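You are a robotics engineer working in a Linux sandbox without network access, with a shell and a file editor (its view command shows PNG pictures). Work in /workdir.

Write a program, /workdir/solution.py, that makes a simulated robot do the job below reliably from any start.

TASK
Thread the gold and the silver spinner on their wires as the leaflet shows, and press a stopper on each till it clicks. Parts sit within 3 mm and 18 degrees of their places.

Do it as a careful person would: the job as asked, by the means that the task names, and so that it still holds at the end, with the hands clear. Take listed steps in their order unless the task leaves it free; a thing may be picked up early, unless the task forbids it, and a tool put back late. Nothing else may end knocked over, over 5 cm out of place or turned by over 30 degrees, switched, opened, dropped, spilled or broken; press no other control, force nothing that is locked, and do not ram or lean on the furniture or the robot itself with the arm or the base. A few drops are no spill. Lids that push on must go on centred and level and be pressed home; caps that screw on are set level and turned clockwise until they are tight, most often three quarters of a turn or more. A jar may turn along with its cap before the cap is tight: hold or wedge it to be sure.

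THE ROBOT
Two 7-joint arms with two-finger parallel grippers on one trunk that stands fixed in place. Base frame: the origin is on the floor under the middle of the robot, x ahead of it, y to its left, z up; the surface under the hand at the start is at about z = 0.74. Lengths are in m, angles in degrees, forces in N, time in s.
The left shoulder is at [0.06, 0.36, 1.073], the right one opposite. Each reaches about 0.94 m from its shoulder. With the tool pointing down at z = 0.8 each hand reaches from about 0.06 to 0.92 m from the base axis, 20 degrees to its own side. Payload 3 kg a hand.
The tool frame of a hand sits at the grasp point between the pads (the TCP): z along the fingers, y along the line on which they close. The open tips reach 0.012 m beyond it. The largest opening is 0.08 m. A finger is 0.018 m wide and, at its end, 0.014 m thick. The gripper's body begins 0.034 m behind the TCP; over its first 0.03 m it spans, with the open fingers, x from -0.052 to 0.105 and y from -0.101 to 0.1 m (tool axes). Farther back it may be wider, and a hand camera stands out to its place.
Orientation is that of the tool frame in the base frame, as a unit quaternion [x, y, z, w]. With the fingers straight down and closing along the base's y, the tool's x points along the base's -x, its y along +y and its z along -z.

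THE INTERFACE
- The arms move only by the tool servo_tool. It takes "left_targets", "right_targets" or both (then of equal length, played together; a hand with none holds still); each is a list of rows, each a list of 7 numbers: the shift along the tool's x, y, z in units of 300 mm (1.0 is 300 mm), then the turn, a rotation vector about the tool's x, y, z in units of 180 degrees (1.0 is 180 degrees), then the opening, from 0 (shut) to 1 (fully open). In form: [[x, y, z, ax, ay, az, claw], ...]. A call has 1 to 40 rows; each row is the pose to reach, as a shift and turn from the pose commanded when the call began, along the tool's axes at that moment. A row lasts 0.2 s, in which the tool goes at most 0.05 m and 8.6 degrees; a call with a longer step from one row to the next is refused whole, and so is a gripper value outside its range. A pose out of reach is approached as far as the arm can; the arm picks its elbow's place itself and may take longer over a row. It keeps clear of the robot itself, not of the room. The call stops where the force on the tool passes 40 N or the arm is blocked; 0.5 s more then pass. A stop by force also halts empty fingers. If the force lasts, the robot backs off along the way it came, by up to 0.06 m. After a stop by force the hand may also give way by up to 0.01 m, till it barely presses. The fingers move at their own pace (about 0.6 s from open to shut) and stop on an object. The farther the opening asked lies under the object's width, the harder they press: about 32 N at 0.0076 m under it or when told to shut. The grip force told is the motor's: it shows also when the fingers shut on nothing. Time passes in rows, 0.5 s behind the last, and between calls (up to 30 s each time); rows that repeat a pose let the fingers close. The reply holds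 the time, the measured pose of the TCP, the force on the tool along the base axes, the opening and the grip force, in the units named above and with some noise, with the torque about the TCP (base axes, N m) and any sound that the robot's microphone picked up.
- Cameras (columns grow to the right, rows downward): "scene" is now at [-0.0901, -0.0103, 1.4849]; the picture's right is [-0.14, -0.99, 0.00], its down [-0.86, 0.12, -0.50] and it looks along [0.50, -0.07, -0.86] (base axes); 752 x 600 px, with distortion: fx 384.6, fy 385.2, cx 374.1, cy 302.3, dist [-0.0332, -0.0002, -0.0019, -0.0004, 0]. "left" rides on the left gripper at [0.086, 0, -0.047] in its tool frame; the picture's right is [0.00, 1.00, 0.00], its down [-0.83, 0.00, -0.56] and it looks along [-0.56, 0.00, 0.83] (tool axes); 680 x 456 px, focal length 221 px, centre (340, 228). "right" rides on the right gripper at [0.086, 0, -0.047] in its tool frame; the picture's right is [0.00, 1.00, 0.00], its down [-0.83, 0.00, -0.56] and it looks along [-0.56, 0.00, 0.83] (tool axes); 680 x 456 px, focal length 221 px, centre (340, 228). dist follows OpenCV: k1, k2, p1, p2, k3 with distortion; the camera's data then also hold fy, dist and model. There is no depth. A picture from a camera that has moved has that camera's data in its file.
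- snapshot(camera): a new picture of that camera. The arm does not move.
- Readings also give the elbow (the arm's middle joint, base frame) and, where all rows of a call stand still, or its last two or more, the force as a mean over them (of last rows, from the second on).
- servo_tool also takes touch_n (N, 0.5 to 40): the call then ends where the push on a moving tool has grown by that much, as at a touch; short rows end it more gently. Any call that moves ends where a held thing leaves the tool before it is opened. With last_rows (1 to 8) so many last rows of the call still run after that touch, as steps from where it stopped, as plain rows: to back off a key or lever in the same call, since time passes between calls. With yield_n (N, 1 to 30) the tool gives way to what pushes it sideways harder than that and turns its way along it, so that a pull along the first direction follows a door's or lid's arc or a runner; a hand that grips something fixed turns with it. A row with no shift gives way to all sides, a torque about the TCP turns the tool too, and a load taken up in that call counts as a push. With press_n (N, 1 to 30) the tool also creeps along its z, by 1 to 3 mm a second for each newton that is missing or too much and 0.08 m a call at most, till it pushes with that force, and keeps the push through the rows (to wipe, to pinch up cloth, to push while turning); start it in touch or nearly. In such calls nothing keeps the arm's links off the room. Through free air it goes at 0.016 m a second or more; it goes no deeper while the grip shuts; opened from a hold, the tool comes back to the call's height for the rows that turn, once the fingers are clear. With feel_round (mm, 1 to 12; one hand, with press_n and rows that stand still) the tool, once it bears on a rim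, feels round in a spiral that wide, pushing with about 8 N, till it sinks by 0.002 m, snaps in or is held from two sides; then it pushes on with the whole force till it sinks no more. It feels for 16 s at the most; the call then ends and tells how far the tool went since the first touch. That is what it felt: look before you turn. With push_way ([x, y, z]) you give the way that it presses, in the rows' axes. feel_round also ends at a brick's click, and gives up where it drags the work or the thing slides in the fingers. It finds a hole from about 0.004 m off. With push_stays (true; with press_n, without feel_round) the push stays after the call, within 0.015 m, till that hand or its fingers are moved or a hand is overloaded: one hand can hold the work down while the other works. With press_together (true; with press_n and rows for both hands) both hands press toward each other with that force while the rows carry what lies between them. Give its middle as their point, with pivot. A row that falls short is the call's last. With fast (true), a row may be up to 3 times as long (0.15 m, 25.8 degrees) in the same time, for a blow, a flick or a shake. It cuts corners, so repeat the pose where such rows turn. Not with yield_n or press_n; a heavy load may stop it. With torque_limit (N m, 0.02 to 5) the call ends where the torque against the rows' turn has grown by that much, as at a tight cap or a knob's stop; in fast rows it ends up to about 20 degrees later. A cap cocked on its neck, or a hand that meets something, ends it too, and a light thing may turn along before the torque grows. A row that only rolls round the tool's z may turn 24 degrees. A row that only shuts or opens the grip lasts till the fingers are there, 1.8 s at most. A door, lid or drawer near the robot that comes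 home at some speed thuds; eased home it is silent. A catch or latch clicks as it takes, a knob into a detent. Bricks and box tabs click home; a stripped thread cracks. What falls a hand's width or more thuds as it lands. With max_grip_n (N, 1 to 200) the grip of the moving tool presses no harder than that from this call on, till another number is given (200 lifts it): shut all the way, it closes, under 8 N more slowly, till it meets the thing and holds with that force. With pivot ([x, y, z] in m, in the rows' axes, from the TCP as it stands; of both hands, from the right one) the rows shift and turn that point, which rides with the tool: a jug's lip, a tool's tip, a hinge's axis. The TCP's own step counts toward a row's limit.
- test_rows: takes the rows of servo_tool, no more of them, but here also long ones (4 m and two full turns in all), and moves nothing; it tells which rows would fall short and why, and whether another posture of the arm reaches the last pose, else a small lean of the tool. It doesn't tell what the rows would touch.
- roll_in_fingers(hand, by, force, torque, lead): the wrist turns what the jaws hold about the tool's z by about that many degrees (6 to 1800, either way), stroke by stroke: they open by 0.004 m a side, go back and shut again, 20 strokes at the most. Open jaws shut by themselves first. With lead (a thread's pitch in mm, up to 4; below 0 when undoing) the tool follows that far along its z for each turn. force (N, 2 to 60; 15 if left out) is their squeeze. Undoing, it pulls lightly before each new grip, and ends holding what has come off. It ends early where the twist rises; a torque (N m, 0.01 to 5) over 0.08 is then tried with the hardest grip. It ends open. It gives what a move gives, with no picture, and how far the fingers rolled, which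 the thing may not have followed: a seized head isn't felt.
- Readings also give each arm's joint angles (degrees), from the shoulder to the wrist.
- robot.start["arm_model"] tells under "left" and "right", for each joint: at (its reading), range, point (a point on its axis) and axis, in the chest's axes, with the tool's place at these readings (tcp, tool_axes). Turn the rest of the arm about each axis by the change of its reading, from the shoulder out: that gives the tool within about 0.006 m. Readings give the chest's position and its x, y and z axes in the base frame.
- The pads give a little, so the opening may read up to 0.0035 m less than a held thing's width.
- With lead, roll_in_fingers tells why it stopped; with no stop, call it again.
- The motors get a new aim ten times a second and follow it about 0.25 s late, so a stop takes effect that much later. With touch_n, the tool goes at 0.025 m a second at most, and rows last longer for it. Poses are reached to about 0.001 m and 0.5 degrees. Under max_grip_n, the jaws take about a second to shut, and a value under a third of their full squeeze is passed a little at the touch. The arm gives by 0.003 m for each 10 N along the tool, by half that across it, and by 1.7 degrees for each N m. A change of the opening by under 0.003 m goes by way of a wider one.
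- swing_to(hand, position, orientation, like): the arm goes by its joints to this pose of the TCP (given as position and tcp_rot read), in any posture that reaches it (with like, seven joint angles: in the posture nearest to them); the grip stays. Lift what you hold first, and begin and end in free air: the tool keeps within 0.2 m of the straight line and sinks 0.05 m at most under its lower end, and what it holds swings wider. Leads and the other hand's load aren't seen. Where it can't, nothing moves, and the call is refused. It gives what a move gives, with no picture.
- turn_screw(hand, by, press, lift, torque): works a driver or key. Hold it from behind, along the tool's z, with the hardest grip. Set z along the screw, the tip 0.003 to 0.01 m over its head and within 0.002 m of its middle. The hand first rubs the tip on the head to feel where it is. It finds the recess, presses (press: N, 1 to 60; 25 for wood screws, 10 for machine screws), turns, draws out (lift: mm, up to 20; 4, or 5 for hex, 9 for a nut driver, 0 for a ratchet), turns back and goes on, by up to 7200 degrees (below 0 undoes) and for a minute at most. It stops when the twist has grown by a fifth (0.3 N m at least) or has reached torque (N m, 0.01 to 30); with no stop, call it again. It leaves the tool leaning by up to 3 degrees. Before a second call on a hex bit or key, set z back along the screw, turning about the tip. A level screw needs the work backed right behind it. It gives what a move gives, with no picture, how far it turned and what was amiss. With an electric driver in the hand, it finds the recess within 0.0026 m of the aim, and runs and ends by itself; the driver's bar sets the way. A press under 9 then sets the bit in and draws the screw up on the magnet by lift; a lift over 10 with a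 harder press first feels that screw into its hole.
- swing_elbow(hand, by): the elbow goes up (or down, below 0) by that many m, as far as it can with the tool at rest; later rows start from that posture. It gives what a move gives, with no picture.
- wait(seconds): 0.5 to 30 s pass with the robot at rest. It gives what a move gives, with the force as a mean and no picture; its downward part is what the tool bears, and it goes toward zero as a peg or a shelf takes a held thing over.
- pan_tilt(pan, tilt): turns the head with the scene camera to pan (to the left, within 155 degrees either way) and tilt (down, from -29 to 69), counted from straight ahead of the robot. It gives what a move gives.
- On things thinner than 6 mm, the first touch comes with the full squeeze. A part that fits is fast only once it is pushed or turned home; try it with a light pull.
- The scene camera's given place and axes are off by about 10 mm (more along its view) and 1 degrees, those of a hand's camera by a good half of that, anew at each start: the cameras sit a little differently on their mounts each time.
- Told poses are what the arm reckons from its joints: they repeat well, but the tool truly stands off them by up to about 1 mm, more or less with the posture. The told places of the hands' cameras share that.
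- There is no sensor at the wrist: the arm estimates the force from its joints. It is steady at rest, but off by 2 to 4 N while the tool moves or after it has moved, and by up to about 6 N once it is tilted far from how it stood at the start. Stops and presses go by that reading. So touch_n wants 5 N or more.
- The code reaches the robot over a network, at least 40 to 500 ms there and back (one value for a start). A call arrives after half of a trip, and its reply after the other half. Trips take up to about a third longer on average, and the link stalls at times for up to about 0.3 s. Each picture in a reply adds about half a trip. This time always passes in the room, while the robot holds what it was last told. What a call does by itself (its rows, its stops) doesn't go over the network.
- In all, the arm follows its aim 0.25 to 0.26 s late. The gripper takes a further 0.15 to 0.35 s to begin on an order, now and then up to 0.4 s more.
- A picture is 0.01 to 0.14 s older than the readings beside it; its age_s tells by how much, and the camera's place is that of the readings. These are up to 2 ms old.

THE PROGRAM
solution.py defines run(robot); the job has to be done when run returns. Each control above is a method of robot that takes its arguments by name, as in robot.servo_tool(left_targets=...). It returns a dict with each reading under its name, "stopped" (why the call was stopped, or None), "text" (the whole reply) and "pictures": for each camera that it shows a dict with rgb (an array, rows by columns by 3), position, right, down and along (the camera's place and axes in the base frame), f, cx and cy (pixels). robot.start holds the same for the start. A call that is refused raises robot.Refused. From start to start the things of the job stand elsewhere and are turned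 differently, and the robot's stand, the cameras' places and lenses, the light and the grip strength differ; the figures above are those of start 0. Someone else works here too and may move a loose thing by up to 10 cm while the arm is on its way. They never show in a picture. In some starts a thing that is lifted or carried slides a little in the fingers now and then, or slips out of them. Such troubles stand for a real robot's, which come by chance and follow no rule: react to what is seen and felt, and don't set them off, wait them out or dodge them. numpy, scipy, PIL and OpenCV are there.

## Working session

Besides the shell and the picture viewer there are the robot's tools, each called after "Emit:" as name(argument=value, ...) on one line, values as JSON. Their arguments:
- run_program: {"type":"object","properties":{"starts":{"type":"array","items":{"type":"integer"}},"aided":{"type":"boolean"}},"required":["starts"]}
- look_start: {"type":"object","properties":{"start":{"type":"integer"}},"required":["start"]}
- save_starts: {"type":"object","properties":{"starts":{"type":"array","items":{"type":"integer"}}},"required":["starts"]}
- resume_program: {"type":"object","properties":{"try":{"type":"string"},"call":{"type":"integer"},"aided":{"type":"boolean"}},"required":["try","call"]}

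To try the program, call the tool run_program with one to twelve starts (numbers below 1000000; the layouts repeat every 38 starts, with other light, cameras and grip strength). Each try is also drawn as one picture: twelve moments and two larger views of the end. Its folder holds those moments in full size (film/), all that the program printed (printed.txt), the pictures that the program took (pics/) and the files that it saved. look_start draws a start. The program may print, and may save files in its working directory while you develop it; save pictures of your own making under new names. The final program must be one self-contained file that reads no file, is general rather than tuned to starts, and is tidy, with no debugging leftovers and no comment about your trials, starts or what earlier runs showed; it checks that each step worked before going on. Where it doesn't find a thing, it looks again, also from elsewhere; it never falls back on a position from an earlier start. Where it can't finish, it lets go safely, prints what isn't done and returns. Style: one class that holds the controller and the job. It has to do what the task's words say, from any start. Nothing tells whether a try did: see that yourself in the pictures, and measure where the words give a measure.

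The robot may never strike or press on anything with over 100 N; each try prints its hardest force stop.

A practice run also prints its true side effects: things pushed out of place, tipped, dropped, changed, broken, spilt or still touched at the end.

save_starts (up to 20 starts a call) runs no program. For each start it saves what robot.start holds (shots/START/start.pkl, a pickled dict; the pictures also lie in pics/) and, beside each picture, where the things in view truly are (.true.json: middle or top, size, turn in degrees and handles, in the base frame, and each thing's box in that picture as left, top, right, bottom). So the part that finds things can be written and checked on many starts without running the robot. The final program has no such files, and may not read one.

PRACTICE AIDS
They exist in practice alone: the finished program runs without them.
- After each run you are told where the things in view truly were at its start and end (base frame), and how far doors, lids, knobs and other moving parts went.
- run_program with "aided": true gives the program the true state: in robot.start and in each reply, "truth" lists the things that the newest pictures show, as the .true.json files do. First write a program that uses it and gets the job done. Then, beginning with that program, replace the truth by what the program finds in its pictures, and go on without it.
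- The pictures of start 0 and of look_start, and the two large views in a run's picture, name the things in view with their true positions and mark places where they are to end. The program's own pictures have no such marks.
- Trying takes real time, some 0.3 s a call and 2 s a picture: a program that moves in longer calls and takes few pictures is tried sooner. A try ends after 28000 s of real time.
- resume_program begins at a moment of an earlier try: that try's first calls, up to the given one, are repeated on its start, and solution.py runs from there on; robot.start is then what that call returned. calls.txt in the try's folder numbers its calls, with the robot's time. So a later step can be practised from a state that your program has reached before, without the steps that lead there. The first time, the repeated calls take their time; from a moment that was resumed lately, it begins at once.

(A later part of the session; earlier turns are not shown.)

```bash
cd /workdir && wc -l src/*.py dev/*.py && cat src/60_plan.py
```

```text
    99 src/10_head.py
   112 src/20_shapes.py
    25 src/25_kit.py
    99 src/27_parts.py
   146 src/30_vision.py
    94 src/35_camera.py
    55 src/40_arm.py
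    76 src/50_scene.py
    56 src/52_relief.py
   222 src/55_find.py
   255 src/60_plan.py
   546 src/90_job.py
    37 dev/base.py
    16 dev/bias0.py
    30 dev/blade0.py
    15 dev/blade1.py
     9 dev/body0.py
    22 dev/body1.py
     7 dev/bore0.py
    48 dev/cal0.py
     8 dev/cal9.py
    18 dev/edge0.py
     8 dev/exam0.py
    10 dev/exam1.py
    71 dev/exp1.py
    24 dev/exp2.py
    27 dev/exp3.py
    19 dev/exp4.py
    23 dev/exp5.py
    15 dev/exp6.py
     3 dev/exp7.py
    17 dev/exp8.py
    20 dev/exp9.py
    16 dev/find0.py
    17 dev/find1.py
     9 dev/find2.py
    19 dev/fing0.py
    25 dev/fix0.py
    17 dev/grid.py
     8 dev/hand0.py
    13 dev/hand1.py
    41 dev/jig0.py
    23 dev/leaf0.py
   104 dev/lib.py
    34 dev/meas.py
     9 dev/meas2.py
    17 dev/mont.py
    17 dev/ortho0.py
    30 dev/pad0.py
     9 dev/pad9.py
    15 dev/part0.py
    13 dev/part1.py
     4 dev/part2.py
     9 dev/part3.py
    12 dev/part4.py
    15 dev/plan0.py
    18 dev/plan1.py
    13 dev/rep.py
    15 dev/scene0.py
     8 dev/show0.py
     9 dev/sub.py
     9 dev/tab0.py
    81 dev/trace.py
     7 dev/truth.py
     5 dev/v8.py
    19 dev/why.py
    21 dev/why2.py
    19 dev/why3.py
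    11 dev/why4.py
     5 dev/why5.py
    11 dev/wire0.py
  2959 total
# ---------------------------------------------------------------- planning grips
# A grip is the tool's pose in a part's frame. Costs have no unit: about 1 is a slight drawback.

UNFIT = 25.0
GAPS = {7 * MM: 0.0, 3 * MM: 1.5}
FINGER = np.vstack([grid([-9, 9], [0, 20], [12]) * MM, sparse(block((-9, 0, -34), (9, 20, 12), 2.6))])
UPPER_HAND = sparse(np.vstack([
    block((-22, -102, -125), (22, 102, -34), 10), block((-52, -18, -85), (-28, 18, -45), 10),
    block((70, -13, -87), (110, 13, -43), 10), block((25, -13, -95), (70, 13, -65), 10),
    block((-25, -100, -170), (25, 0, -130), 13), drum(47, -300, -100, 13)]))
FOREARM = sparse(np.vstack([block((-52, -125, -160), (52, 55, 0), 21), drum(52, -125, 55, 21)[:, [0, 2, 1]]]))


def fingers(inner, outer):
    """Points on the room that the fingers take up between two openings."""
    x, y, z = FINGER.T
    y = inner / 2 + y / (20 * MM) * ((outer - inner) / 2 + np.interp(z, [-34 * MM, 12 * MM], [28 * MM, 14 * MM]))
    return np.column_stack([x, y, z, x, -y, z]).reshape(-1, 3)


def wrist_of(hand, tools):
    """Frames in the wrist, with y along its hinge and z along the forearm, for the posture with the elbow up."""
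    along = tools[..., :3, 2]
    flange = place_of(tools) - 0.207 * along - shoulder(hand)
    wrist = 0.9 * flange
    for _ in range(3):
        reach, level = np.clip(length(wrist), 0.15, 0.719)[..., None], unit(np.cross(wrist, Z))
        dip = 12 * DEG + np.arccos((reach ** 2 + 0.393 ** 2 - 0.327 ** 2) / (2 * 0.393 * reach))
        forearm = np.cos(dip) * unit(wrist) + np.sin(dip) * np.cross(unit(wrist), level)
        straight = np.interp(dot(along, forearm), [0.6, 0.85], [0, 0.5])[..., None]
        offset = unit(np.cross(np.cross(along, forearm) + straight * level, along))
        wrist = flange - 0.088 * offset
    hinge = np.cross(along, offset)
    return pose(shoulder(hand) + wrist, np.stack([np.cross(hinge, forearm), hinge, forearm], -1))


def excess(value, easy, hard):
    """A cost that is 0 up to an easy value and 4 at a hard one."""
    return 4 * np.maximum((value - easy) / (hard - easy), 0) ** 2


def strain(hand, tools):
    """The cost of the postures that tool poses take."""
    wrists = wrist_of(hand, tools)
    out, hinge = place_of(wrists) - shoulder(hand), wrists[..., :3, 1]
    roll = np.arctan2(dot(hinge, tools[..., :3, 0]), dot(hinge, tools[..., :3, 1])) / DEG
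    twist = np.abs((roll - 45 * SIDE[hand]) % 360 - 180)
    return (excess(length(out), 0.5, 1.1) + excess(length(out), 0.695, 0.717) + excess(length(out), 0.35, 0.27)
            + excess(twist, 45, 400) + excess(twist, 125, 152)
            + excess(angle_between(hinge, np.cross(out, Z)), 70 * DEG, 125 * DEG)
            + excess(angle_between(wrists[..., :3, 2], tools[..., :3, 2]), 35 * DEG, -25 * DEG)
            + excess(-SIDE[hand] * np.arctan2(out[..., 1], out[..., 0]), 40 * DEG, 65 * DEG))


def crowding(hand, tools, jaws, reliefs, count=None):
    """The cost of how near the hand comes to things, or a lower bound on it from so many points of each piece."""
    tips, upper = apply(tools, jaws[:count]), apply(tools, UPPER_HAND[:count])
    return (excess(headroom(reliefs[1], tips), 1.6 * MM, 0.4 * MM)
            + np.minimum(excess(headroom(reliefs[3], tips), 0.5 * MM, -MM), 3)
            + excess(headroom(reliefs[6], upper), 5 * MM, 2 * MM)
            + np.minimum(excess(headroom(reliefs[14], upper), 10 * MM, 0), 2)
            + excess(headroom(reliefs[14], apply(wrist_of(hand, tools), FOREARM[:count])), 20 * MM, 5 * MM))


def worst(costs):
    """For each of some options, the highest cost along its path."""
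    return np.reshape(costs, (len(costs), -1)).max(1)


def best_stance(hand, tools, costs, width, reliefs, limit=UNFIT):
    """The cheapest of some tool poses, or paths, with the jaws about a part of that width; None if all pass the limit."""
    best = None
    for gap, gap_cost in GAPS.items():
        jaws, some = fingers(width - MM, width + 2 * gap), np.flatnonzero(costs + gap_cost < limit)
        if not len(some):
            break
        bounds = costs[some] + gap_cost + worst(crowding(hand, tools[some], jaws, reliefs, 60))
        for bound, index in sorted(zip(bounds, some)):
            if bound >= limit:
                break
            cost = costs[index] + gap_cost + crowding(hand, tools[index], jaws, reliefs).max()
            if cost < limit:
                limit = cost
                best = Record(hand=hand, cost=cost, index=index, tool=tools[index], opening=width + 2 * gap)
    return best


def best_stroke(paths, costs, width, reliefs, aversion, limit=UNFIT):
    """The cheapest of some paths of the tool, with either hand, or None."""
    strokes = [best_stance(hand, paths, costs + worst(strain(hand, paths) + aversion(hand, paths)), width, reliefs, limit)
               for hand in SIDE]
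    return min(filter(None, strokes), key=lambda stroke: stroke.cost, default=None)


def bumps(hand, tools, opening, relief):
    """How many points of the hand, its load and the forearm come too near to the relief at these tool poses."""
    body = np.vstack([UPPER_HAND, block((-30, -15 - opening / 2 / MM, 0), (30, 15 + opening / 2 / MM, 40), 15)])
    return sum(np.count_nonzero(clearances(relief, points) < 15 * MM)
               for points in (apply(tools, body), apply(wrist_of(hand, tools), FOREARM)))


def plan_route(hand, start, goal, opening, relief):
    """Waypoints from one tool pose to another: straight up, across as high as need be, and straight down."""
    routes = []
    for detour, level in itertools.product(([], [own_side(hand, *HOME)]), spaced(min(start[2, 3], goal[2, 3]), 1.1, 0.025)):
        first, last = (shifted(end, max(level - end[2, 3], 0) * Z) for end in (start, goal))
        stops = [first, *(pose(place_of(via), turn_of(end)) for via in detour for end in (first, last)), last]
        across = np.vstack([way(hand, one, other, 0.015) for one, other in itertools.pairwise(stops)])
        routes.append((bumps(hand, across, opening, relief), stops + [goal]))
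        if routes[-1][0] == 0:
            break
    return min(routes, key=lambda route: route[0])[1]


def hold(poses, width, spins=(0,), waist=0.0, leaf=np.empty((0, 3))):
    """A way to hold a part: the poses that it can be taken to have, its width between the pads, and the
    tool's possible spins about them."""
    return Record(poses=np.reshape(poses, (-1, 4, 4)), width=width, spins=spins, waist=waist, leaf=leaf)


def both_ways(most, step):
    return np.add.outer([0, 180], spaced(-most, most, step)).ravel()


def spun_round(frame):
    """A frame turned about its z in even steps, beginning with its y level."""
    return frame @ pose(turn=spun(np.arctan2(frame[2, 1], frame[2, 0]) / DEG + np.arange(0, 360, 15)))


def true_hold(sighting):
    """The hold across the bore, which threading needs."""
    sort, frames = sighting.sort, spun_round(sighting.pose)
    if sort.family == "blade":
        return hold(sighting.pose, 2 * sort.radius, both_ways(40, 10), leaf=sort.leaf)
    if sort.family == "bead":
        frames = np.vstack([frames, frames @ pose(turn=FINGERS_DOWN)])
    return hold(frames, 2 * sort.radius, waist=sort.waist)


def rough_holds(sighting):
    """Holds that are only good for laying a part elsewhere; their poses are about upright, whatever the part's is."""
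    sort, frame = sighting.sort, true_hold(sighting).poses[0]
    middle = pose(apply(frame, sort.waist * Z), spun(np.arctan2(-frame[0, 1], frame[1, 1]) / DEG))
    if sort.family == "blade":
        return [hold(rolled, 2 * sort.radius + 2 * MM, both_ways(40, 10), leaf=apply(inverse(rolled) @ frame, sort.leaf))
                for rolled in middle @ pose(MM * Z, rotation(np.outer([0, -13, 13], DEG * X)))]
    if sort.family == "body" and abs(frame[2, 2]) < 0.7:
        return [hold(middle, 2 * sort.radius + 2 * MM, both_ways(40, 10))]
    return [hold(spun_round(middle), 2 * min(sort.extent, sort.radius + 3 * MM))]


def pinches(leaf, grip):
    x, y, z = apply(inverse(grip), leaf).T
    return np.any((np.abs(x) < 9.5 * MM) & (z < 12.5 * MM) & (np.abs(y) > 3.5 * MM))


def lean_of(tools):
    return angle_between(tools[..., :3, 2], -Z) / DEG


def plan_carry(holds, reliefs, goal, aversion, limit=5):
    """The best hand and grip to bring a part from among the reliefs to one of a goal's poses, or None.

    A goal has poses, their costs and its own reliefs; aversion(hand, tools) gives further costs.
    """
    offsets = grid(spaced(-6, 6, 1.5), [0], spaced(3, 9, 1))
    offset_costs = (offsets[:, 0] / 4) ** 2 + ((offsets[:, 2] - 4) / 3.5) ** 2
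    best = None
    for held, hand in itertools.product(holds, sorted(SIDE, key=lambda hand: -SIDE[hand] * holds[0].poses[0, 1, 3])):
        spin, pitch = grid(held.spins, spaced(-100, 100, 10)).T
        grips = pose(held.waist * Z, attitude(spin, pitch))
        grip_costs = np.add.outer(6 * np.sin(spin * DEG) ** 2, offset_costs)
        picks, places = held.poses @ grips[:, None], goal.poses @ grips[:, None]
        pick_costs = (strain(hand, picks) + aversion(hand, picks) + excess(lean_of(picks), 42, 55)
                      + excess(np.abs(picks[..., 2, 1]), 0, 0.4))
        place_costs = strain(hand, places) + aversion(hand, places) + excess(lean_of(places), 0, 110) + goal.costs
        bounds = grip_costs[..., None] + (pick_costs + place_costs.min(1)[:, None])[:, None]
        options = np.argwhere(bounds < limit)
        tools = picks[options[:, 0], options[:, 2]] @ pose(-offsets[options[:, 1]] * MM)
        jaws = fingers(held.width - MM, held.width + 2 * min(GAPS))
        bounds = bounds[tuple(options.T)] + crowding(hand, tools, jaws, reliefs, 20)
        for n in np.argsort(bounds):
            g, k, p = options[n]
            grip, spare = grips[g] @ pose(-offsets[k] * MM), limit - grip_costs[g, k]
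            if bounds[n] >= 0.9 * limit:
                break
            if pinches(held.leaf, grip):
                continue
            pick = best_stance(hand, tools[[n]], pick_costs[g, [p]], held.width, reliefs, spare - place_costs[g].min())
            place = pick and best_stance(hand, goal.poses @ grip, place_costs[g], held.width, goal.reliefs,
                                         spare - pick.cost)
            if place:
                limit = grip_costs[g, k] + pick.cost + place.cost
                best = Record(hand=hand, grip=grip, width=held.width, pick=pick, place=place, cost=limit)
    return best if best or limit == UNFIT else plan_carry(holds, reliefs, goal, aversion, UNFIT)


def sweeps(centre, shifts, turns):
    """For each level shift and turn (in degrees) of a thing about its centre, that motion in 25 even stages."""
    stages = [pose(centre + share * shifts, spun(share * turns)) for share in np.linspace(0, 1, 25)]
    return np.stack(stages, 1) @ pose(-centre)


def unhindered(motions, points, relief):
    """Which motions take a thing's points to a free place without running them further into anything."""
    jams = np.count_nonzero(clearances(relief, apply(motions, points)) < -2.5 * MM, axis=-1)
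    return (jams.max(1) <= 1.3 * jams[:, 0]) & (jams[:, -1] == 0)


def awkwardness(frames, grips, width, reliefs):
    """For a batch of a part's poses, about what it costs to pick it up with the best of some grips."""
    tools, jaws = frames[:, None] @ grips, fingers(width, width + 2 * min(GAPS))
    costs = [strain(hand, tools) + crowding(hand, tools, jaws, reliefs, 250) for hand in SIDE]
    return np.min(costs + excess(lean_of(tools), 42, 55), axis=(0, 2), initial=np.inf)


def plan_slide(blade, reliefs, aversion):
    """The best stroke of the shut fingertips that slides a blade to where it is easier to grip, or None."""
    heading, distance, turn = grid(np.arange(0, 360, 15), [0.03, 0.055, 0.085, 0.12], [-35, 0, 35]).T
    motions = sweeps(middle_of(blade), distance[:, None] * (spun(heading) @ X), turn)
    free = unhindered(motions, apply(blade.pose, blade.sort.outside), reliefs[1])
    grips = pose(turn=attitude(*grid([0, 180], spaced(-100, 100, 10)).T))[:, None] @ pose(grid([-4, 4], [0], [-8.5]) * MM)
    grips = [grip for grip in np.vstack(grips) if lean_of(blade.pose @ grip) < 50 and not pinches(blade.sort.leaf, grip)]
    ends = [awkwardness(motions[free, stage] @ blade.pose, np.reshape(grips, (-1, 4, 4)), 8 * MM, reliefs)
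            for stage in (-5, -1)]
    costs = 3 * np.log1p(np.mean(ends, axis=0)) + (20 * distance + np.abs(turn) / 35)[free]
    turns = attitude(*grid(np.arange(0, 360, 15), spaced(-40, 40, 10)).T)
    spots = apply(blade.pose, leaf_points(np.array([60, 90, 115]) * DEG, 0) * MM)
    presses = (pose(spots[:, None] + 9 * MM * np.abs(turns[:, 2, :1]) * Z, turns) @ pose(-12 * MM * Z)).reshape(-1, 4, 4)
    best = None
    for index in np.argsort(costs)[:20]:
        paths = motions[free][index, ::6] @ presses[:, None]
        best = best_stroke(paths, costs[index] + lean_of(presses) / 15, -4 * MM, reliefs, aversion,
                           best.cost if best else 1.5 * UNFIT) or best
    return best


def wire_goal(jig, wire, step, reliefs):
    """Where a part may be let go on its wire. A blade had best point outward at once."""
    sort, seat = STEPS[step][wire], seat_height(step)
    lowest = max(seat + 1.5 * MM, WIRE_TIP - 26 * MM)
    heights = [seat] if sort.family == "stopper" else np.arange(lowest, WIRE_TIP - sort.half, 4 * MM)[:4]
    height, spin = grid(heights, np.arange(-165, 181, 15)).T
    costs = (height - height[0]) / (12 * MM) + (sort.family == "blade") * (spin != 0) * (5 + np.abs(spin) / 60)
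    return Record(poses=on_wire(jig, wire, height, spin), costs=costs, reliefs=reliefs, heights=height, spins=spin)


def table_goal(bench, reliefs, near, height, tilt):
    """Poses at that height and tilt over a free patch of the table, in easy reach and not far from a place."""
    room = cv2.distanceTransform(np.uint8(reliefs[1] == 0), cv2.DIST_L2, 5) * MM
    spots = grid(spaced(max(0.42, bench.table[0, 3] - 0.3), 0.68, 0.01), spaced(-0.35, 0.25, 0.01), [TABLE + height])
    spot = spots[np.argmax(np.minimum(room[cells(spots)], 0.08) - 0.05 * length(spots - near))]
    return Record(poses=pose(spot, spun(np.arange(0, 360, 15)) @ rotation(tilt * DEG * Y)), costs=0, reliefs=reliefs)
```

```bash
cd /workdir && cat src/90_job.py
```

```text
# ---------------------------------------------------------------- the job

class SpinnerJob:
    """Drives the robot through the job. A step that doesn't work raises RuntimeError and is tried anew."""

    def __init__(self, robot):
        self.robot, self.reading = robot, robot.start
        self.mounts, self.gains = {}, dict.fromkeys(SIDE, 1.0)
        for self.hand in ("right", "left"):
            self.mounts[self.hand] = inverse(self.tool()) @ told_camera(robot.start["pictures"][self.hand])
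        self.opening = 0.08
        self.bench = None
        self.surveys = 0
        self.loose = []  # sightings of the parts that lie on the bench
        self.held = None  # the sighting, in the tool frame, of the part in the fingers
        self.stacks = ([], [])  # sightings, in the jig's frame, of the parts on each wire
        self.lost = {}  # by the name of its sort, the place where a part went missing
        self.refuted = []  # sightings that a closer look didn't bear out
        self.unreached = []  # hands and the tool poses that they didn't get to
        self.abandoned = {}  # by wire, why work on it was given up
        self.snags = []  # clouds of points where the fingertips came down on something unforeseen

    # ------------------------------------------------------------ the controller

    def read(self, name):
        return np.array(self.reading[f"{self.hand}_{name}"])

    def tool(self):
        return pose(self.read("position"), Rotation.from_quat(self.read("tcp_rot")).as_matrix())

    def heard(self, sound):
        return sound in self.reading.get("heard", "")

    def is_at(self, goal, distance, degrees):
        error = inverse(goal) @ self.tool()
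        return length(place_of(error)) < distance and length(rotation_vector(turn_of(error))) < degrees * DEG

    def play(self, poses, **options):
        """Goes through tool poses; tells whether nothing stopped the hand."""
        rows = rows_for(self.tool(), np.array(poses), self.opening)
        self.reading = self.robot.servo_tool(**{f"{self.hand}_targets": rows}, **options)
        if self.held and self.read("gripper_width") < 3 * MM:
            name, self.held = self.held.sort.name, None
            self.lost[name] = place_of(self.tool())
            raise RuntimeError(f"the {name} is not in the fingers")
        return not self.reading["stopped"]

    def move(self, goal, step=0.045, **options):
        """Goes straight to a tool pose and comes to rest. A tiny turn is left out, as it would only shake the tool."""
        if self.is_at(goal, np.inf, 0.8):
            goal = pose(place_of(goal), turn_of(self.tool()))
        for _ in range(3):
            poses = way(self.hand, self.tool(), goal, step)
            if len(poses) <= 20:
                return self.play([*poses, goal, goal], **options)
            if not self.play(poses[:20], **options):
                break
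        return False

    def shift(self, vector, step=0.01, **options):
        return self.move(shifted(self.tool(), vector), step, **options)

    def settle(self, goal):
        """Takes out what is left of the error in the tool's place."""
        for _ in range(3):
            if not self.is_at(goal, 0.45 * MM, np.inf):
                self.shift(place_of(goal) - place_of(self.tool()), 2 * MM)

    def reach(self, goal, step=0.045, **options):
        """Goes straight to a tool pose and makes sure that the hand got there."""
        if not (self.move(goal, step, **options) and self.is_at(goal, 5 * MM, 3)):
            self.unreached.append((self.hand, goal))
            raise RuntimeError(f"the {self.hand} hand didn't arrive ({self.reading['stopped'] or 'it fell short'})")

    def travel(self, goal):
        """Goes to a tool pose over whatever is in the way."""
        for stop in plan_route(self.hand, self.tool(), goal, self.opening, self.reliefs()[14])[:-1]:
            if not (self.is_at(stop, 3 * MM, 1) or np.allclose(stop, goal) or self.move(stop)):
                raise RuntimeError(f"the {self.hand} hand was stopped on its way ({self.reading['stopped']})")
        self.reach(goal)

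    def set_jaws(self, opening, **options):
        self.opening = opening
        self.play([self.tool()] * 3, **options)

    def let_go(self, opening):
        self.held = None
        self.set_jaws(opening)
        self.shift(30 * MM * Z)

    def withdraw(self, station=PARK):
        """Rises and goes by the joints to a station, which also keeps the elbow from drifting toward the wall."""
        self.shift(max(1.0 - self.tool()[2, 3], 0) * Z, 0.045)
        goal = own_side(self.hand, *station)
        self.reading = self.robot.swing_to(hand=self.hand, position=place_of(goal).tolist(), like=EASY_POSTURE,
                                           orientation=Rotation.from_matrix(turn_of(goal)).as_quat().tolist())

    def use(self, hand):
        if hand != self.hand:
            self.withdraw()
            self.hand = hand

    def look(self):
        picture = self.robot.snapshot(camera=self.hand)["pictures"][self.hand]
        return self.view_of(picture, self.tool())

    def view_of(self, picture, tool):
        rgb = np.uint8(np.minimum(picture["rgb"] * self.gains[self.hand], 255))
        return make_view({**picture, "rgb": rgb}, tool, self.mounts[self.hand], self.read("gripper_width"))

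    def aversion(self, hand, tools):
        """The cost of changing hands, of turning the tool, and of poses like those that weren't reached."""
        def turn_from(tool):
            return np.arccos(np.clip((np.sum(turn_of(tools) * turn_of(tool), axis=(-1, -2)) - 1) / 2, -1, 1)) / DEG

        costs = np.minimum(turn_from(self.tool()) / 100, 0.4) if hand == self.hand else 0.8
        for its_hand, tool in self.unreached:
            near = (its_hand == hand) & (length((place_of(tools) - place_of(tool))[..., :2]) < 0.03)
            costs = costs + near * excess(turn_from(tool), 20, 10)
        return costs

    def can_reach(self, goal):
        """Asks the robot whether the hand gets to a tool pose from above."""
        above = shifted(goal, max(0.95 - goal[2, 3], 0) * Z)
        rows = rows_for(self.tool(), np.array([*way(self.hand, self.tool(), above)[::-3][::-1], goal]), 0.04)
        if "fall short" in self.robot.test_rows(**{f"{self.hand}_targets": rows})["text"]:
            self.unreached.append((self.hand, goal))
            return False
        return True

    def choose_stance(self, tools, costs, width, reliefs):
        """The best of some tool poses that the robot says it can reach."""
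        for _ in range(8):
            stance = best_stance(self.hand, tools, costs + strain(self.hand, tools) + self.aversion(self.hand, tools),
                                 width, reliefs)
            if not stance:
                break
            if self.can_reach(stance.tool):
                return stance
        raise RuntimeError(f"there is no room for the {self.hand} hand")

    def look_at(self, place, height, earlier=(), side=X, leeway=180):
        """A view of a place with the tool that high over it: from within some degrees of a side, but unlike the earlier ones."""
        yaw, pitch, retreat = grid(np.arange(0, 360, 15), [-25, 0, 25], [0, 0.03, 0.07, 0.12]).T
        homeward = unit(place_of(own_side(self.hand, *HOME)) - place)
        tools = pose(place + height * Z + np.outer(retreat, homeward), attitude(yaw, pitch))
        sides = unit(tools[:, :3, 0] * [1, 1, 0])
        costs = np.abs(pitch) / 15 + retreat / 0.02 + excess(angle_between(sides, side) / DEG, leeway, leeway + 100)
        costs += sum(excess(dot(sides, unit(view.tool[:3, 0] * [1, 1, 0])), -0.3, 0.7) for view in earlier)
        self.opening = 0.0 if self.held else 0.05
        self.travel(self.choose_stance(tools, costs, 0.036, self.reliefs()).tool)
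        return self.look()

    # ------------------------------------------------------------ knowing the bench

    def reliefs(self, without=None, wires=(0, 1)):
        clouds = [cloud_of(part) for part in self.loose if part is not without] + self.snags
        clouds += [apply(self.bench.jig, cloud_of(part)) for part in sum(self.stacks, []) if part is not without]
        return obstacles(self.bench, clouds, wires)

    def survey(self):
        """Looks the bench over with both hands, each time from somewhat other places, and finds what lies on it."""
        sway = np.sin(self.surveys * np.array([2.1, 4.0, 0, 1.3, 2.6])) * [0.02, 0.05, 0, 25, 8]
        self.surveys += 1
        views = []
        for hand in sorted(SIDE, key=lambda hand: (hand == self.hand) == (self.bench is None)):
            self.use(hand)
            self.opening = 0.08
            shots = []
            for station in SURVEY:
                (self.pass_by if self.bench else self.move)(own_side(hand, *(station + sway)))
                shots.append((self.robot.snapshot(camera=hand)["pictures"][hand], self.tool()))
            if not self.bench:
                self.mounts[hand] = true_mount([self.view_of(*shot) for shot in shots], self.opening)
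                self.gains[hand] *= table_white([self.view_of(*shot) for shot in shots])
            views += [self.view_of(*shot) for shot in shots]
        if not self.bench:
            self.find_bench(views)
        self.check_jig(views[-1])
        wanted = [sorts[wire] for wire in (0, 1) for sorts in STEPS[len(self.stacks[wire]):]]
        self.loose = find_parts(wanted, views, self.bench, self.refuted)

    def pass_by(self, station):
        """Goes as near to a place to look from as there is room for."""
        reliefs = self.reliefs()
        stations = way(self.hand, own_side(self.hand, *HOME), station, 0.02)
        stance = best_stance(self.hand, stations, np.linspace(1, 0, len(stations)), 0.066, reliefs)
        for stop in plan_route(self.hand, self.tool(), stance.tool, self.opening, reliefs[14]):
            if not self.is_at(stop, 3 * MM, 1):
                self.move(stop)

    def find_bench(self, views):
        self.bench = find_fixtures([view for k, view in enumerate(views) if k % len(SURVEY) in (0, 3, 5)])
        if not self.bench:
            raise RuntimeError("the jig, the boards and the leaflet don't all show")
        self.place_jig(self.bench.jig)

    def jig_form(self, topmost=0):
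        return jig_shape([len(stack) for stack in self.stacks], topmost)

    def place_jig(self, jig):
        self.bench.jig = jig
        self.bench.ground = ground_of(self.bench)

    def check_jig(self, view):
        """Tells whether a view shows the jig elsewhere than it was, and takes note if so."""
        jig, quality = find_jig(view, self.jig_form(), self.bench.jig)
        moved = quality > 0.5 and quality > fit(self.jig_form(), self.bench.jig, [view], FLAT)[1] + 0.1
        if moved:
            self.place_jig(jig)
        return moved

    def fit_jig(self, views):
        """Fits the jig's pose to close views; tells whether they show it where it was, and seeks it if not.

        The topmost parts on the wires stand in for the labels where those are out of the picture.
        """
        form, least = pictured(self.jig_form(), self.bench.jig, views[-1]), 0.42
        if len(form.creases) < 20:
            form, least = pictured(self.jig_form(2), self.bench.jig, views[-1]), 0.3
        jig, quality = fit(form, self.bench.jig, views, [MM, MM, 0, 0, 0, DEG], reach=4)
        if quality > least:
            self.place_jig(jig)
        elif not self.check_jig(views[-1]):
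            self.seek_jig()
        return quality > least

    def seek_jig(self):
        views = []
        for _ in range(4):
            views.append(self.look_at(place_of(self.bench.jig), 0.24, views))
            self.check_jig(views[-1])
            jig, quality = fit(self.jig_form(), self.bench.jig, views[-1:], FLAT, reach=5)
            if quality > 0.4:
                return self.place_jig(jig)
        raise RuntimeError("the jig doesn't show")

    def search_near(self, place, sort):
        """Looks for a part on the bench round a place."""
        views = []
        for _ in range(3):
            views.append(self.look_at(np.array([*place[:2], TABLE]), 0.16, views))
        self.loose = find_parts([sort], views, self.bench, self.refuted, self.loose, place)

    def locate(self, sort):
        """A sighting of a loose part of that sort. One that isn't known is sought where it was lost, then everywhere."""
        if sort.name in self.lost:
            self.search_near(self.lost.pop(sort.name), sort)
        for last in (False, False, True):
            parts = [part for part in self.loose if part.sort is sort]
            if parts:
                return max(parts, key=lambda part: part.rating)
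            if not last:
                self.survey()
        raise LookupError(f"the {sort.name} isn't to be seen")

    def forget(self, part):
        self.loose = [other for other in self.loose if other is not part]
        self.snags = []

    def lose(self, part):
        self.forget(part)
        self.lost[part.sort.name] = middle_of(part)

    # ------------------------------------------------------------ picking up

    def plan(self, part, holds, goal):
        """A way to carry a part to a goal that the robot says it can go, or None."""
        for _ in range(8):
            plan = plan_carry(holds, self.reliefs(without=part), goal, self.aversion)
            if not plan:
                break
            self.use(plan.hand)
            if self.can_reach(plan.pick.tool) and self.can_reach(plan.place.tool):
                return plan
        return None

    def goal_on(self, wire):
        return wire_goal(self.bench.jig, wire, len(self.stacks[wire]), self.reliefs(wires=[1 - wire]))

    def choose_plan(self, part, wire):
        """The plan for a part: straight to its wire or, if it lies awkwardly, first to a free patch of the table."""
        direct = self.plan(part, [true_hold(part)], self.goal_on(wire))
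        if direct and direct.pick.cost < 6:
            return altered(direct, direct=True)
        upturned = part.sort.family == "stopper" and part.pose[2, 2] < -0.7
        rough = self.plan(part, rough_holds(part),
                          table_goal(self.bench, self.reliefs(), place_of(part.pose), 0.02, 90 * upturned))
        if rough and not (direct and direct.pick.cost < rough.pick.cost + 4):
            return altered(rough, direct=False)
        if direct:
            return altered(direct, direct=True)
        self.lose(part)
        raise RuntimeError(f"there is no way to grip the {part.sort.name}")

    def observe(self, part, view, views):
        """Adds a view to those of a loose part and brings its sighting up to date."""
        if self.tool()[2, 3] > TABLE + 0.09 and self.check_jig(view):
            raise RuntimeError("the jig has been moved")
        newest = windows([view], middle_of(part), part.sort.extent + 20 * MM)
        views += newest
        if clear_views(part, newest, self.bench.ground):
            sort, clear = part.sort, clear_views(part, views, self.bench.ground)
            seen = rated(sort, sight(sort, middle_of(part), clear, self.bench, 5 * MM).pose, clear, evenly_lit=False)
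            if seen.rating < 0.2 or score(sort.shape, seen.pose[None], newest)[0] < 0.14:
                self.refuted.append(part)
                self.lose(part)
                raise RuntimeError(f"the {part.sort.name} isn't where it was seen")
            part.pose, part.rating = seen.pose, seen.rating

    def examine(self, part, plan, views):
        """Comes down toward a part while looking at it, and looks from other sides too if that leaves a doubt."""
        self.use(plan.hand)
        self.opening = 0.05
        for height in (100, 55, 20):
            self.travel(shifted(plan.pick.tool, height * MM * Z))
            self.observe(part, self.look(), views)
        for _ in range(7 - len(views)):
            if in_doubt(part, views, self.bench):
                self.observe(part, self.look_at(middle_of(part), 30 * MM, views[2:]), views)

    def pick_up(self, part, wire):
        """Grips a part and lifts it clear; returns the plan that the grip belongs to."""
        plan, views = self.choose_plan(part, wire), {hand: [] for hand in SIDE}
        for _ in range(3):
            self.examine(part, plan, views[plan.hand])
            plan = self.choose_plan(part, wire)
            self.use(plan.hand)
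            above = shifted(plan.pick.tool, 20 * MM * Z)
            if self.is_at(above, 12 * MM, 17):
                break
        else:
            self.travel(above)
        self.opening = plan.pick.opening
        self.reach(above)
        if not self.move(shifted(plan.pick.tool, 3 * MM * Z), 5 * MM, touch_n=8):
            jaws = fingers(self.opening, self.opening)
            self.snags.append(apply(self.tool(), jaws[jaws[:, 2] > 11 * MM]))
            raise RuntimeError(f"the fingers met something beside the {part.sort.name}")
        self.shift(place_of(plan.pick.tool) - place_of(self.tool()), 1.5 * MM)
        if plan.rim:
            self.creep(FEEL, 0.7 * MM, 3.5)
            self.shift(min(0.3 * MM + plan.rim / 2, 2 * MM) * Z)
        self.forget(part)
        self.held = altered(part, pose=inverse(self.tool()) @ (plan.pick.tool @ inverse(plan.grip) if plan.direct else part.pose))
        if plan.rim:
            self.set_jaws(0, max_grip_n=8)
        self.set_jaws(0, max_grip_n=200)
        if plan.direct and abs(self.read("gripper_width") + 1.3 * MM - plan.width) > 2 * MM:
            self.let_go(plan.pick.opening)
            self.loose.append(part)
            raise RuntimeError(f"the fingers didn't close squarely on the {part.sort.name}")
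        self.held.pose[1, 3] *= not plan.direct
        self.shift(25 * MM * Z, 5 * MM)
        return plan

    def set_down(self, tool):
        """Lays the held part on the table under a tool pose."""
        lowest = apply(tool, np.vstack([cloud_of(self.held), fingers(0, 0.03)]))[:, 2].min()
        landing = shifted(tool, (TABLE + MM - lowest) * Z)
        self.travel(shifted(landing, (15 * MM + self.held.sort.extent) * Z))
        self.move(landing, 4 * MM, touch_n=6)
        self.loose.append(altered(self.held, pose=self.tool() @ self.held.pose))
        self.let_go(self.read("gripper_width") + 14 * MM)

    # ------------------------------------------------------------ threading

    def check_seat(self, view):
        """Takes note if a view shows that the held part has slid or turned between the pads."""
        fits = [sight_in_hand(self.held, view, *freedom) for freedom in ((MM, 0), (6 * MM, 0), (6 * MM, 20))]
        best = np.argmax([seen.rating - doubt for seen, doubt in zip(fits, (0, 0.12, 0.27))])
        if best:
            self.held = fits[best]

    def aim(self, wire):
        """Brings the held part just over a wire's tip, measuring both; returns where to let it go."""
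        sort = self.held.sort
        for _ in range(4):
            goal = self.goal_on(wire)
            place = self.choose_stance(goal.poses @ inverse(self.held.pose), goal.costs, 2 * sort.radius, goal.reliefs)
            place.height, place.spin = goal.heights[place.index], goal.spins[place.index]
            self.travel(self.over_wire(wire, place, WIRE_TIP + sort.half + 45 * MM))
            views = [self.look()]
            if self.fit_jig(views):
                self.reach(self.over_wire(wire, place, WIRE_TIP + sort.half + 10 * MM), 0.012)
                views.append(self.look())
                self.check_seat(views[-1])
                if self.fit_jig(views):
                    return place
        raise RuntimeError(f"the {sort.name} can't be brought over its wire")

    def over_wire(self, wire, place, height):
        """The tool pose that puts the held part on a wire's axis at that height."""
        return on_wire(self.bench.jig, wire, height, place.spin) @ inverse(self.held.pose)

    def creep(self, depth, step, most):
        """Steps down until something pushes back with that force or snaps; tells whether nothing did."""
        rest, count = self.read("wrist_force"), int(np.ceil(depth / step))
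        for _ in range(count):
            self.shift(-depth / count * Z)
            push = self.read("wrist_force") - rest
            if max(push[2], length(push[:2]) / 1.5) > most or self.heard("snap"):
                return False
        return True

    def start_on_wire(self, wire):
        """Feels the held part's bore onto a wire; returns where to let it go."""
        place, sort = self.aim(wire), self.held.sort
        for along, across in ((0, 0), (1.8, 0), (-1.8, 0), (0, 1.8), (0, -1.8)):
            sideways = self.tool()[:3, 1]
            start = shifted(self.over_wire(wire, place, WIRE_TIP + sort.half + 2 * MM),
                            (along * np.cross(sideways, Z) + across * sideways) * MM)
            self.move(start, 3 * MM)
            self.settle(start)
            if self.creep((7.5 if sort.family == "stopper" else 10) * MM, 2.1 * MM, 4):
                return place
            self.move(shifted(start, 4 * MM * Z), 4 * MM)
            self.check_seat(self.look())
        raise RuntimeError(f"the {sort.name} doesn't go onto its wire")

    def thread(self, wire):
        """Slides the held part down a wire, or presses it on until it clicks if it is a stopper; returns its spin."""
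        place = self.start_on_wire(wire)
        depth = self.tool()[2, 3] - self.over_wire(wire, place, place.height)[2, 3]
        if self.held.sort.family == "stopper":
            self.creep(depth + 7 * MM, MM, 15)
            if not self.heard("snap"):
                raise RuntimeError("the stopper didn't click")
        else:
            self.shift(-depth * Z, 4 * MM, touch_n=7)
        self.let_go(place.opening)
        return place.spin

    def inspect(self, wire, step, spin=0.0):
        """Tells whether a step's part shows on its wire, and notes how it and the blade sit; spin is the blade's."""
        views = []
        for _ in range(3):
            tip = on_wire(self.bench.jig, wire, WIRE_TIP, spin)
            views.append(self.look_at(place_of(tip), 30 * MM, views, tip[:3, 0], 105 if step < BLADE_STEP else 45))
            self.fit_jig(views[-1:])
            for seen_step in sorted({min(step, BLADE_STEP), step}):
                part = sight_on_wire(seen_step, wire, self.bench.jig, views[-1:])
                if part.rating > 0.2:
                    self.stacks[wire][seen_step:seen_step + 1] = [altered(part, pose=inverse(self.bench.jig) @ part.pose)]
            if part.rating > 0.2:
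                return True
        return False

    def blade_spin(self, wire):
        """By how many degrees a wire's blade, if it has one, is turned from pointing outward."""
        for blade in self.stacks[wire][BLADE_STEP:]:
            leaf = apply(inverse(on_wire(np.eye(4), wire, 0)) @ blade.pose, LEAF_WAIST)
            return np.arctan2(leaf[1], leaf[0]) / DEG
        return 0.0

    def turn_blade(self, wire):
        """Swings a wire's blade toward pointing outward, with the open fingers as a fork."""
        blade, spin = self.stacks[wire][BLADE_STEP], self.blade_spin(wire)
        aim = spin - np.clip(spin, -90, 90)
        arc = on_wire(self.bench.jig, wire, blade.pose[2, 3], spaced(spin, aim - FORK_LAG * np.sign(spin), 5))
        reliefs, jaws = self.reliefs(without=blade), fingers(0.025, 0.036)
        forks = [(hand, arc @ pose(FORK, attitude(yaw))) for hand in SIDE for yaw in (0, 180)]
        costs = [np.max(strain(hand, tools) + self.aversion(hand, tools) + crowding(hand, tools, jaws, reliefs))
                 for hand, tools in forks]
        hand, tools = forks[np.argmin(costs)]
        if min(costs) > UNFIT:
            raise RuntimeError(f"there is no room to turn the {WIRES[wire]} blade")
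        self.use(hand)
        self.opening = 0.036
        self.travel(shifted(tools[0], 45 * MM * Z))
        self.reach(tools[0], 5 * MM, touch_n=7)
        self.set_jaws(0.025)
        self.play(tools, touch_n=8)
        self.let_go(0.036)
        self.inspect(wire, BLADE_STEP, aim)

    def add_part(self, wire):
        """One try at putting the next part on a wire."""
        step = len(self.stacks[wire])
        sort = STEPS[step][wire]
        if abs(self.read("joint angles")[2]) > 25:
            self.withdraw(HOME)
        plan = self.pick_up(self.locate(sort), wire)
        if not plan.direct:
            self.set_down(plan.place.tool)
        elif not self.inspect(wire, step, self.thread(wire) * (step == BLADE_STEP)):
            self.lost[sort.name] = place_of(on_wire(self.bench.jig, wire, 0))
            raise RuntimeError(f"the {sort.name} isn't on its wire")

    def recover(self):
        """Gets the hand free and empty after a mishap."""
        self.shift(np.clip(0.95 - self.tool()[2, 3], 0, 0.05) * Z)
        if self.held:
            goal = table_goal(self.bench, self.reliefs(), place_of(self.tool()), 0.05, 0)
            self.set_down(self.choose_stance(goal.poses @ pose(turn=FINGERS_DOWN), 0, 0.025, goal.reliefs).tool)

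    def attempt(self, action, *arguments):
        """Carries out an action and tells whether it worked; if it didn't, the hand is made free again."""
        for tries, deed in enumerate([lambda: action(*arguments)] + 3 * [self.recover]):
            try:
                deed()
                return tries == 0
            except (RuntimeError, self.robot.Refused) as trouble:
                print(f"Setback: {trouble}.")
        return False

    def do_step(self, step, wire):
        """Gets a step's part onto a wire, and has that wire's blade point outward afterward."""
        try:
            for _ in range(10):
                if wire not in self.abandoned and len(self.stacks[wire]) == step:
                    self.attempt(self.add_part, wire)
        except LookupError as trouble:
            self.abandoned[wire] = trouble
        if len(self.stacks[wire]) == step:
            self.abandoned.setdefault(wire, "too many tries went wrong")
        for _ in range(6):
            if abs(self.blade_spin(wire)) > 8:
                self.attempt(self.turn_blade, wire)

    def review(self, wire):
        """Looks at a finished spinner once more, and reopens its last step if the stopper isn't there."""
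        if len(self.stacks[wire]) == len(STEPS) and not self.inspect(wire, len(STEPS) - 1, self.blade_spin(wire)):
            self.lost[self.stacks[wire].pop().sort.name] = place_of(self.bench.jig)

    def report(self):
        for wire, name in enumerate(WIRES):
            if wire in self.abandoned:
                missing = ", ".join(sorts[wire].name for sorts in STEPS[len(self.stacks[wire]):])
                print(f"Not done: the {name} spinner lacks its {missing}, because {self.abandoned[wire]}.")
            if abs(self.blade_spin(wire)) > 18:
                print(f"Not done: the {name} blade doesn't point outward.")

    def run(self):
        for step, wire in itertools.product(range(len(STEPS)), (0, 1)):
            self.do_step(step, wire)
        for wire in (1, 0):
            self.attempt(self.review, wire)
            self.do_step(len(STEPS) - 1, wire)
        if not self.attempt(self.withdraw):
            self.attempt(self.withdraw, HOME)
        self.report()


def run(robot):
    SpinnerJob(robot).run()
```

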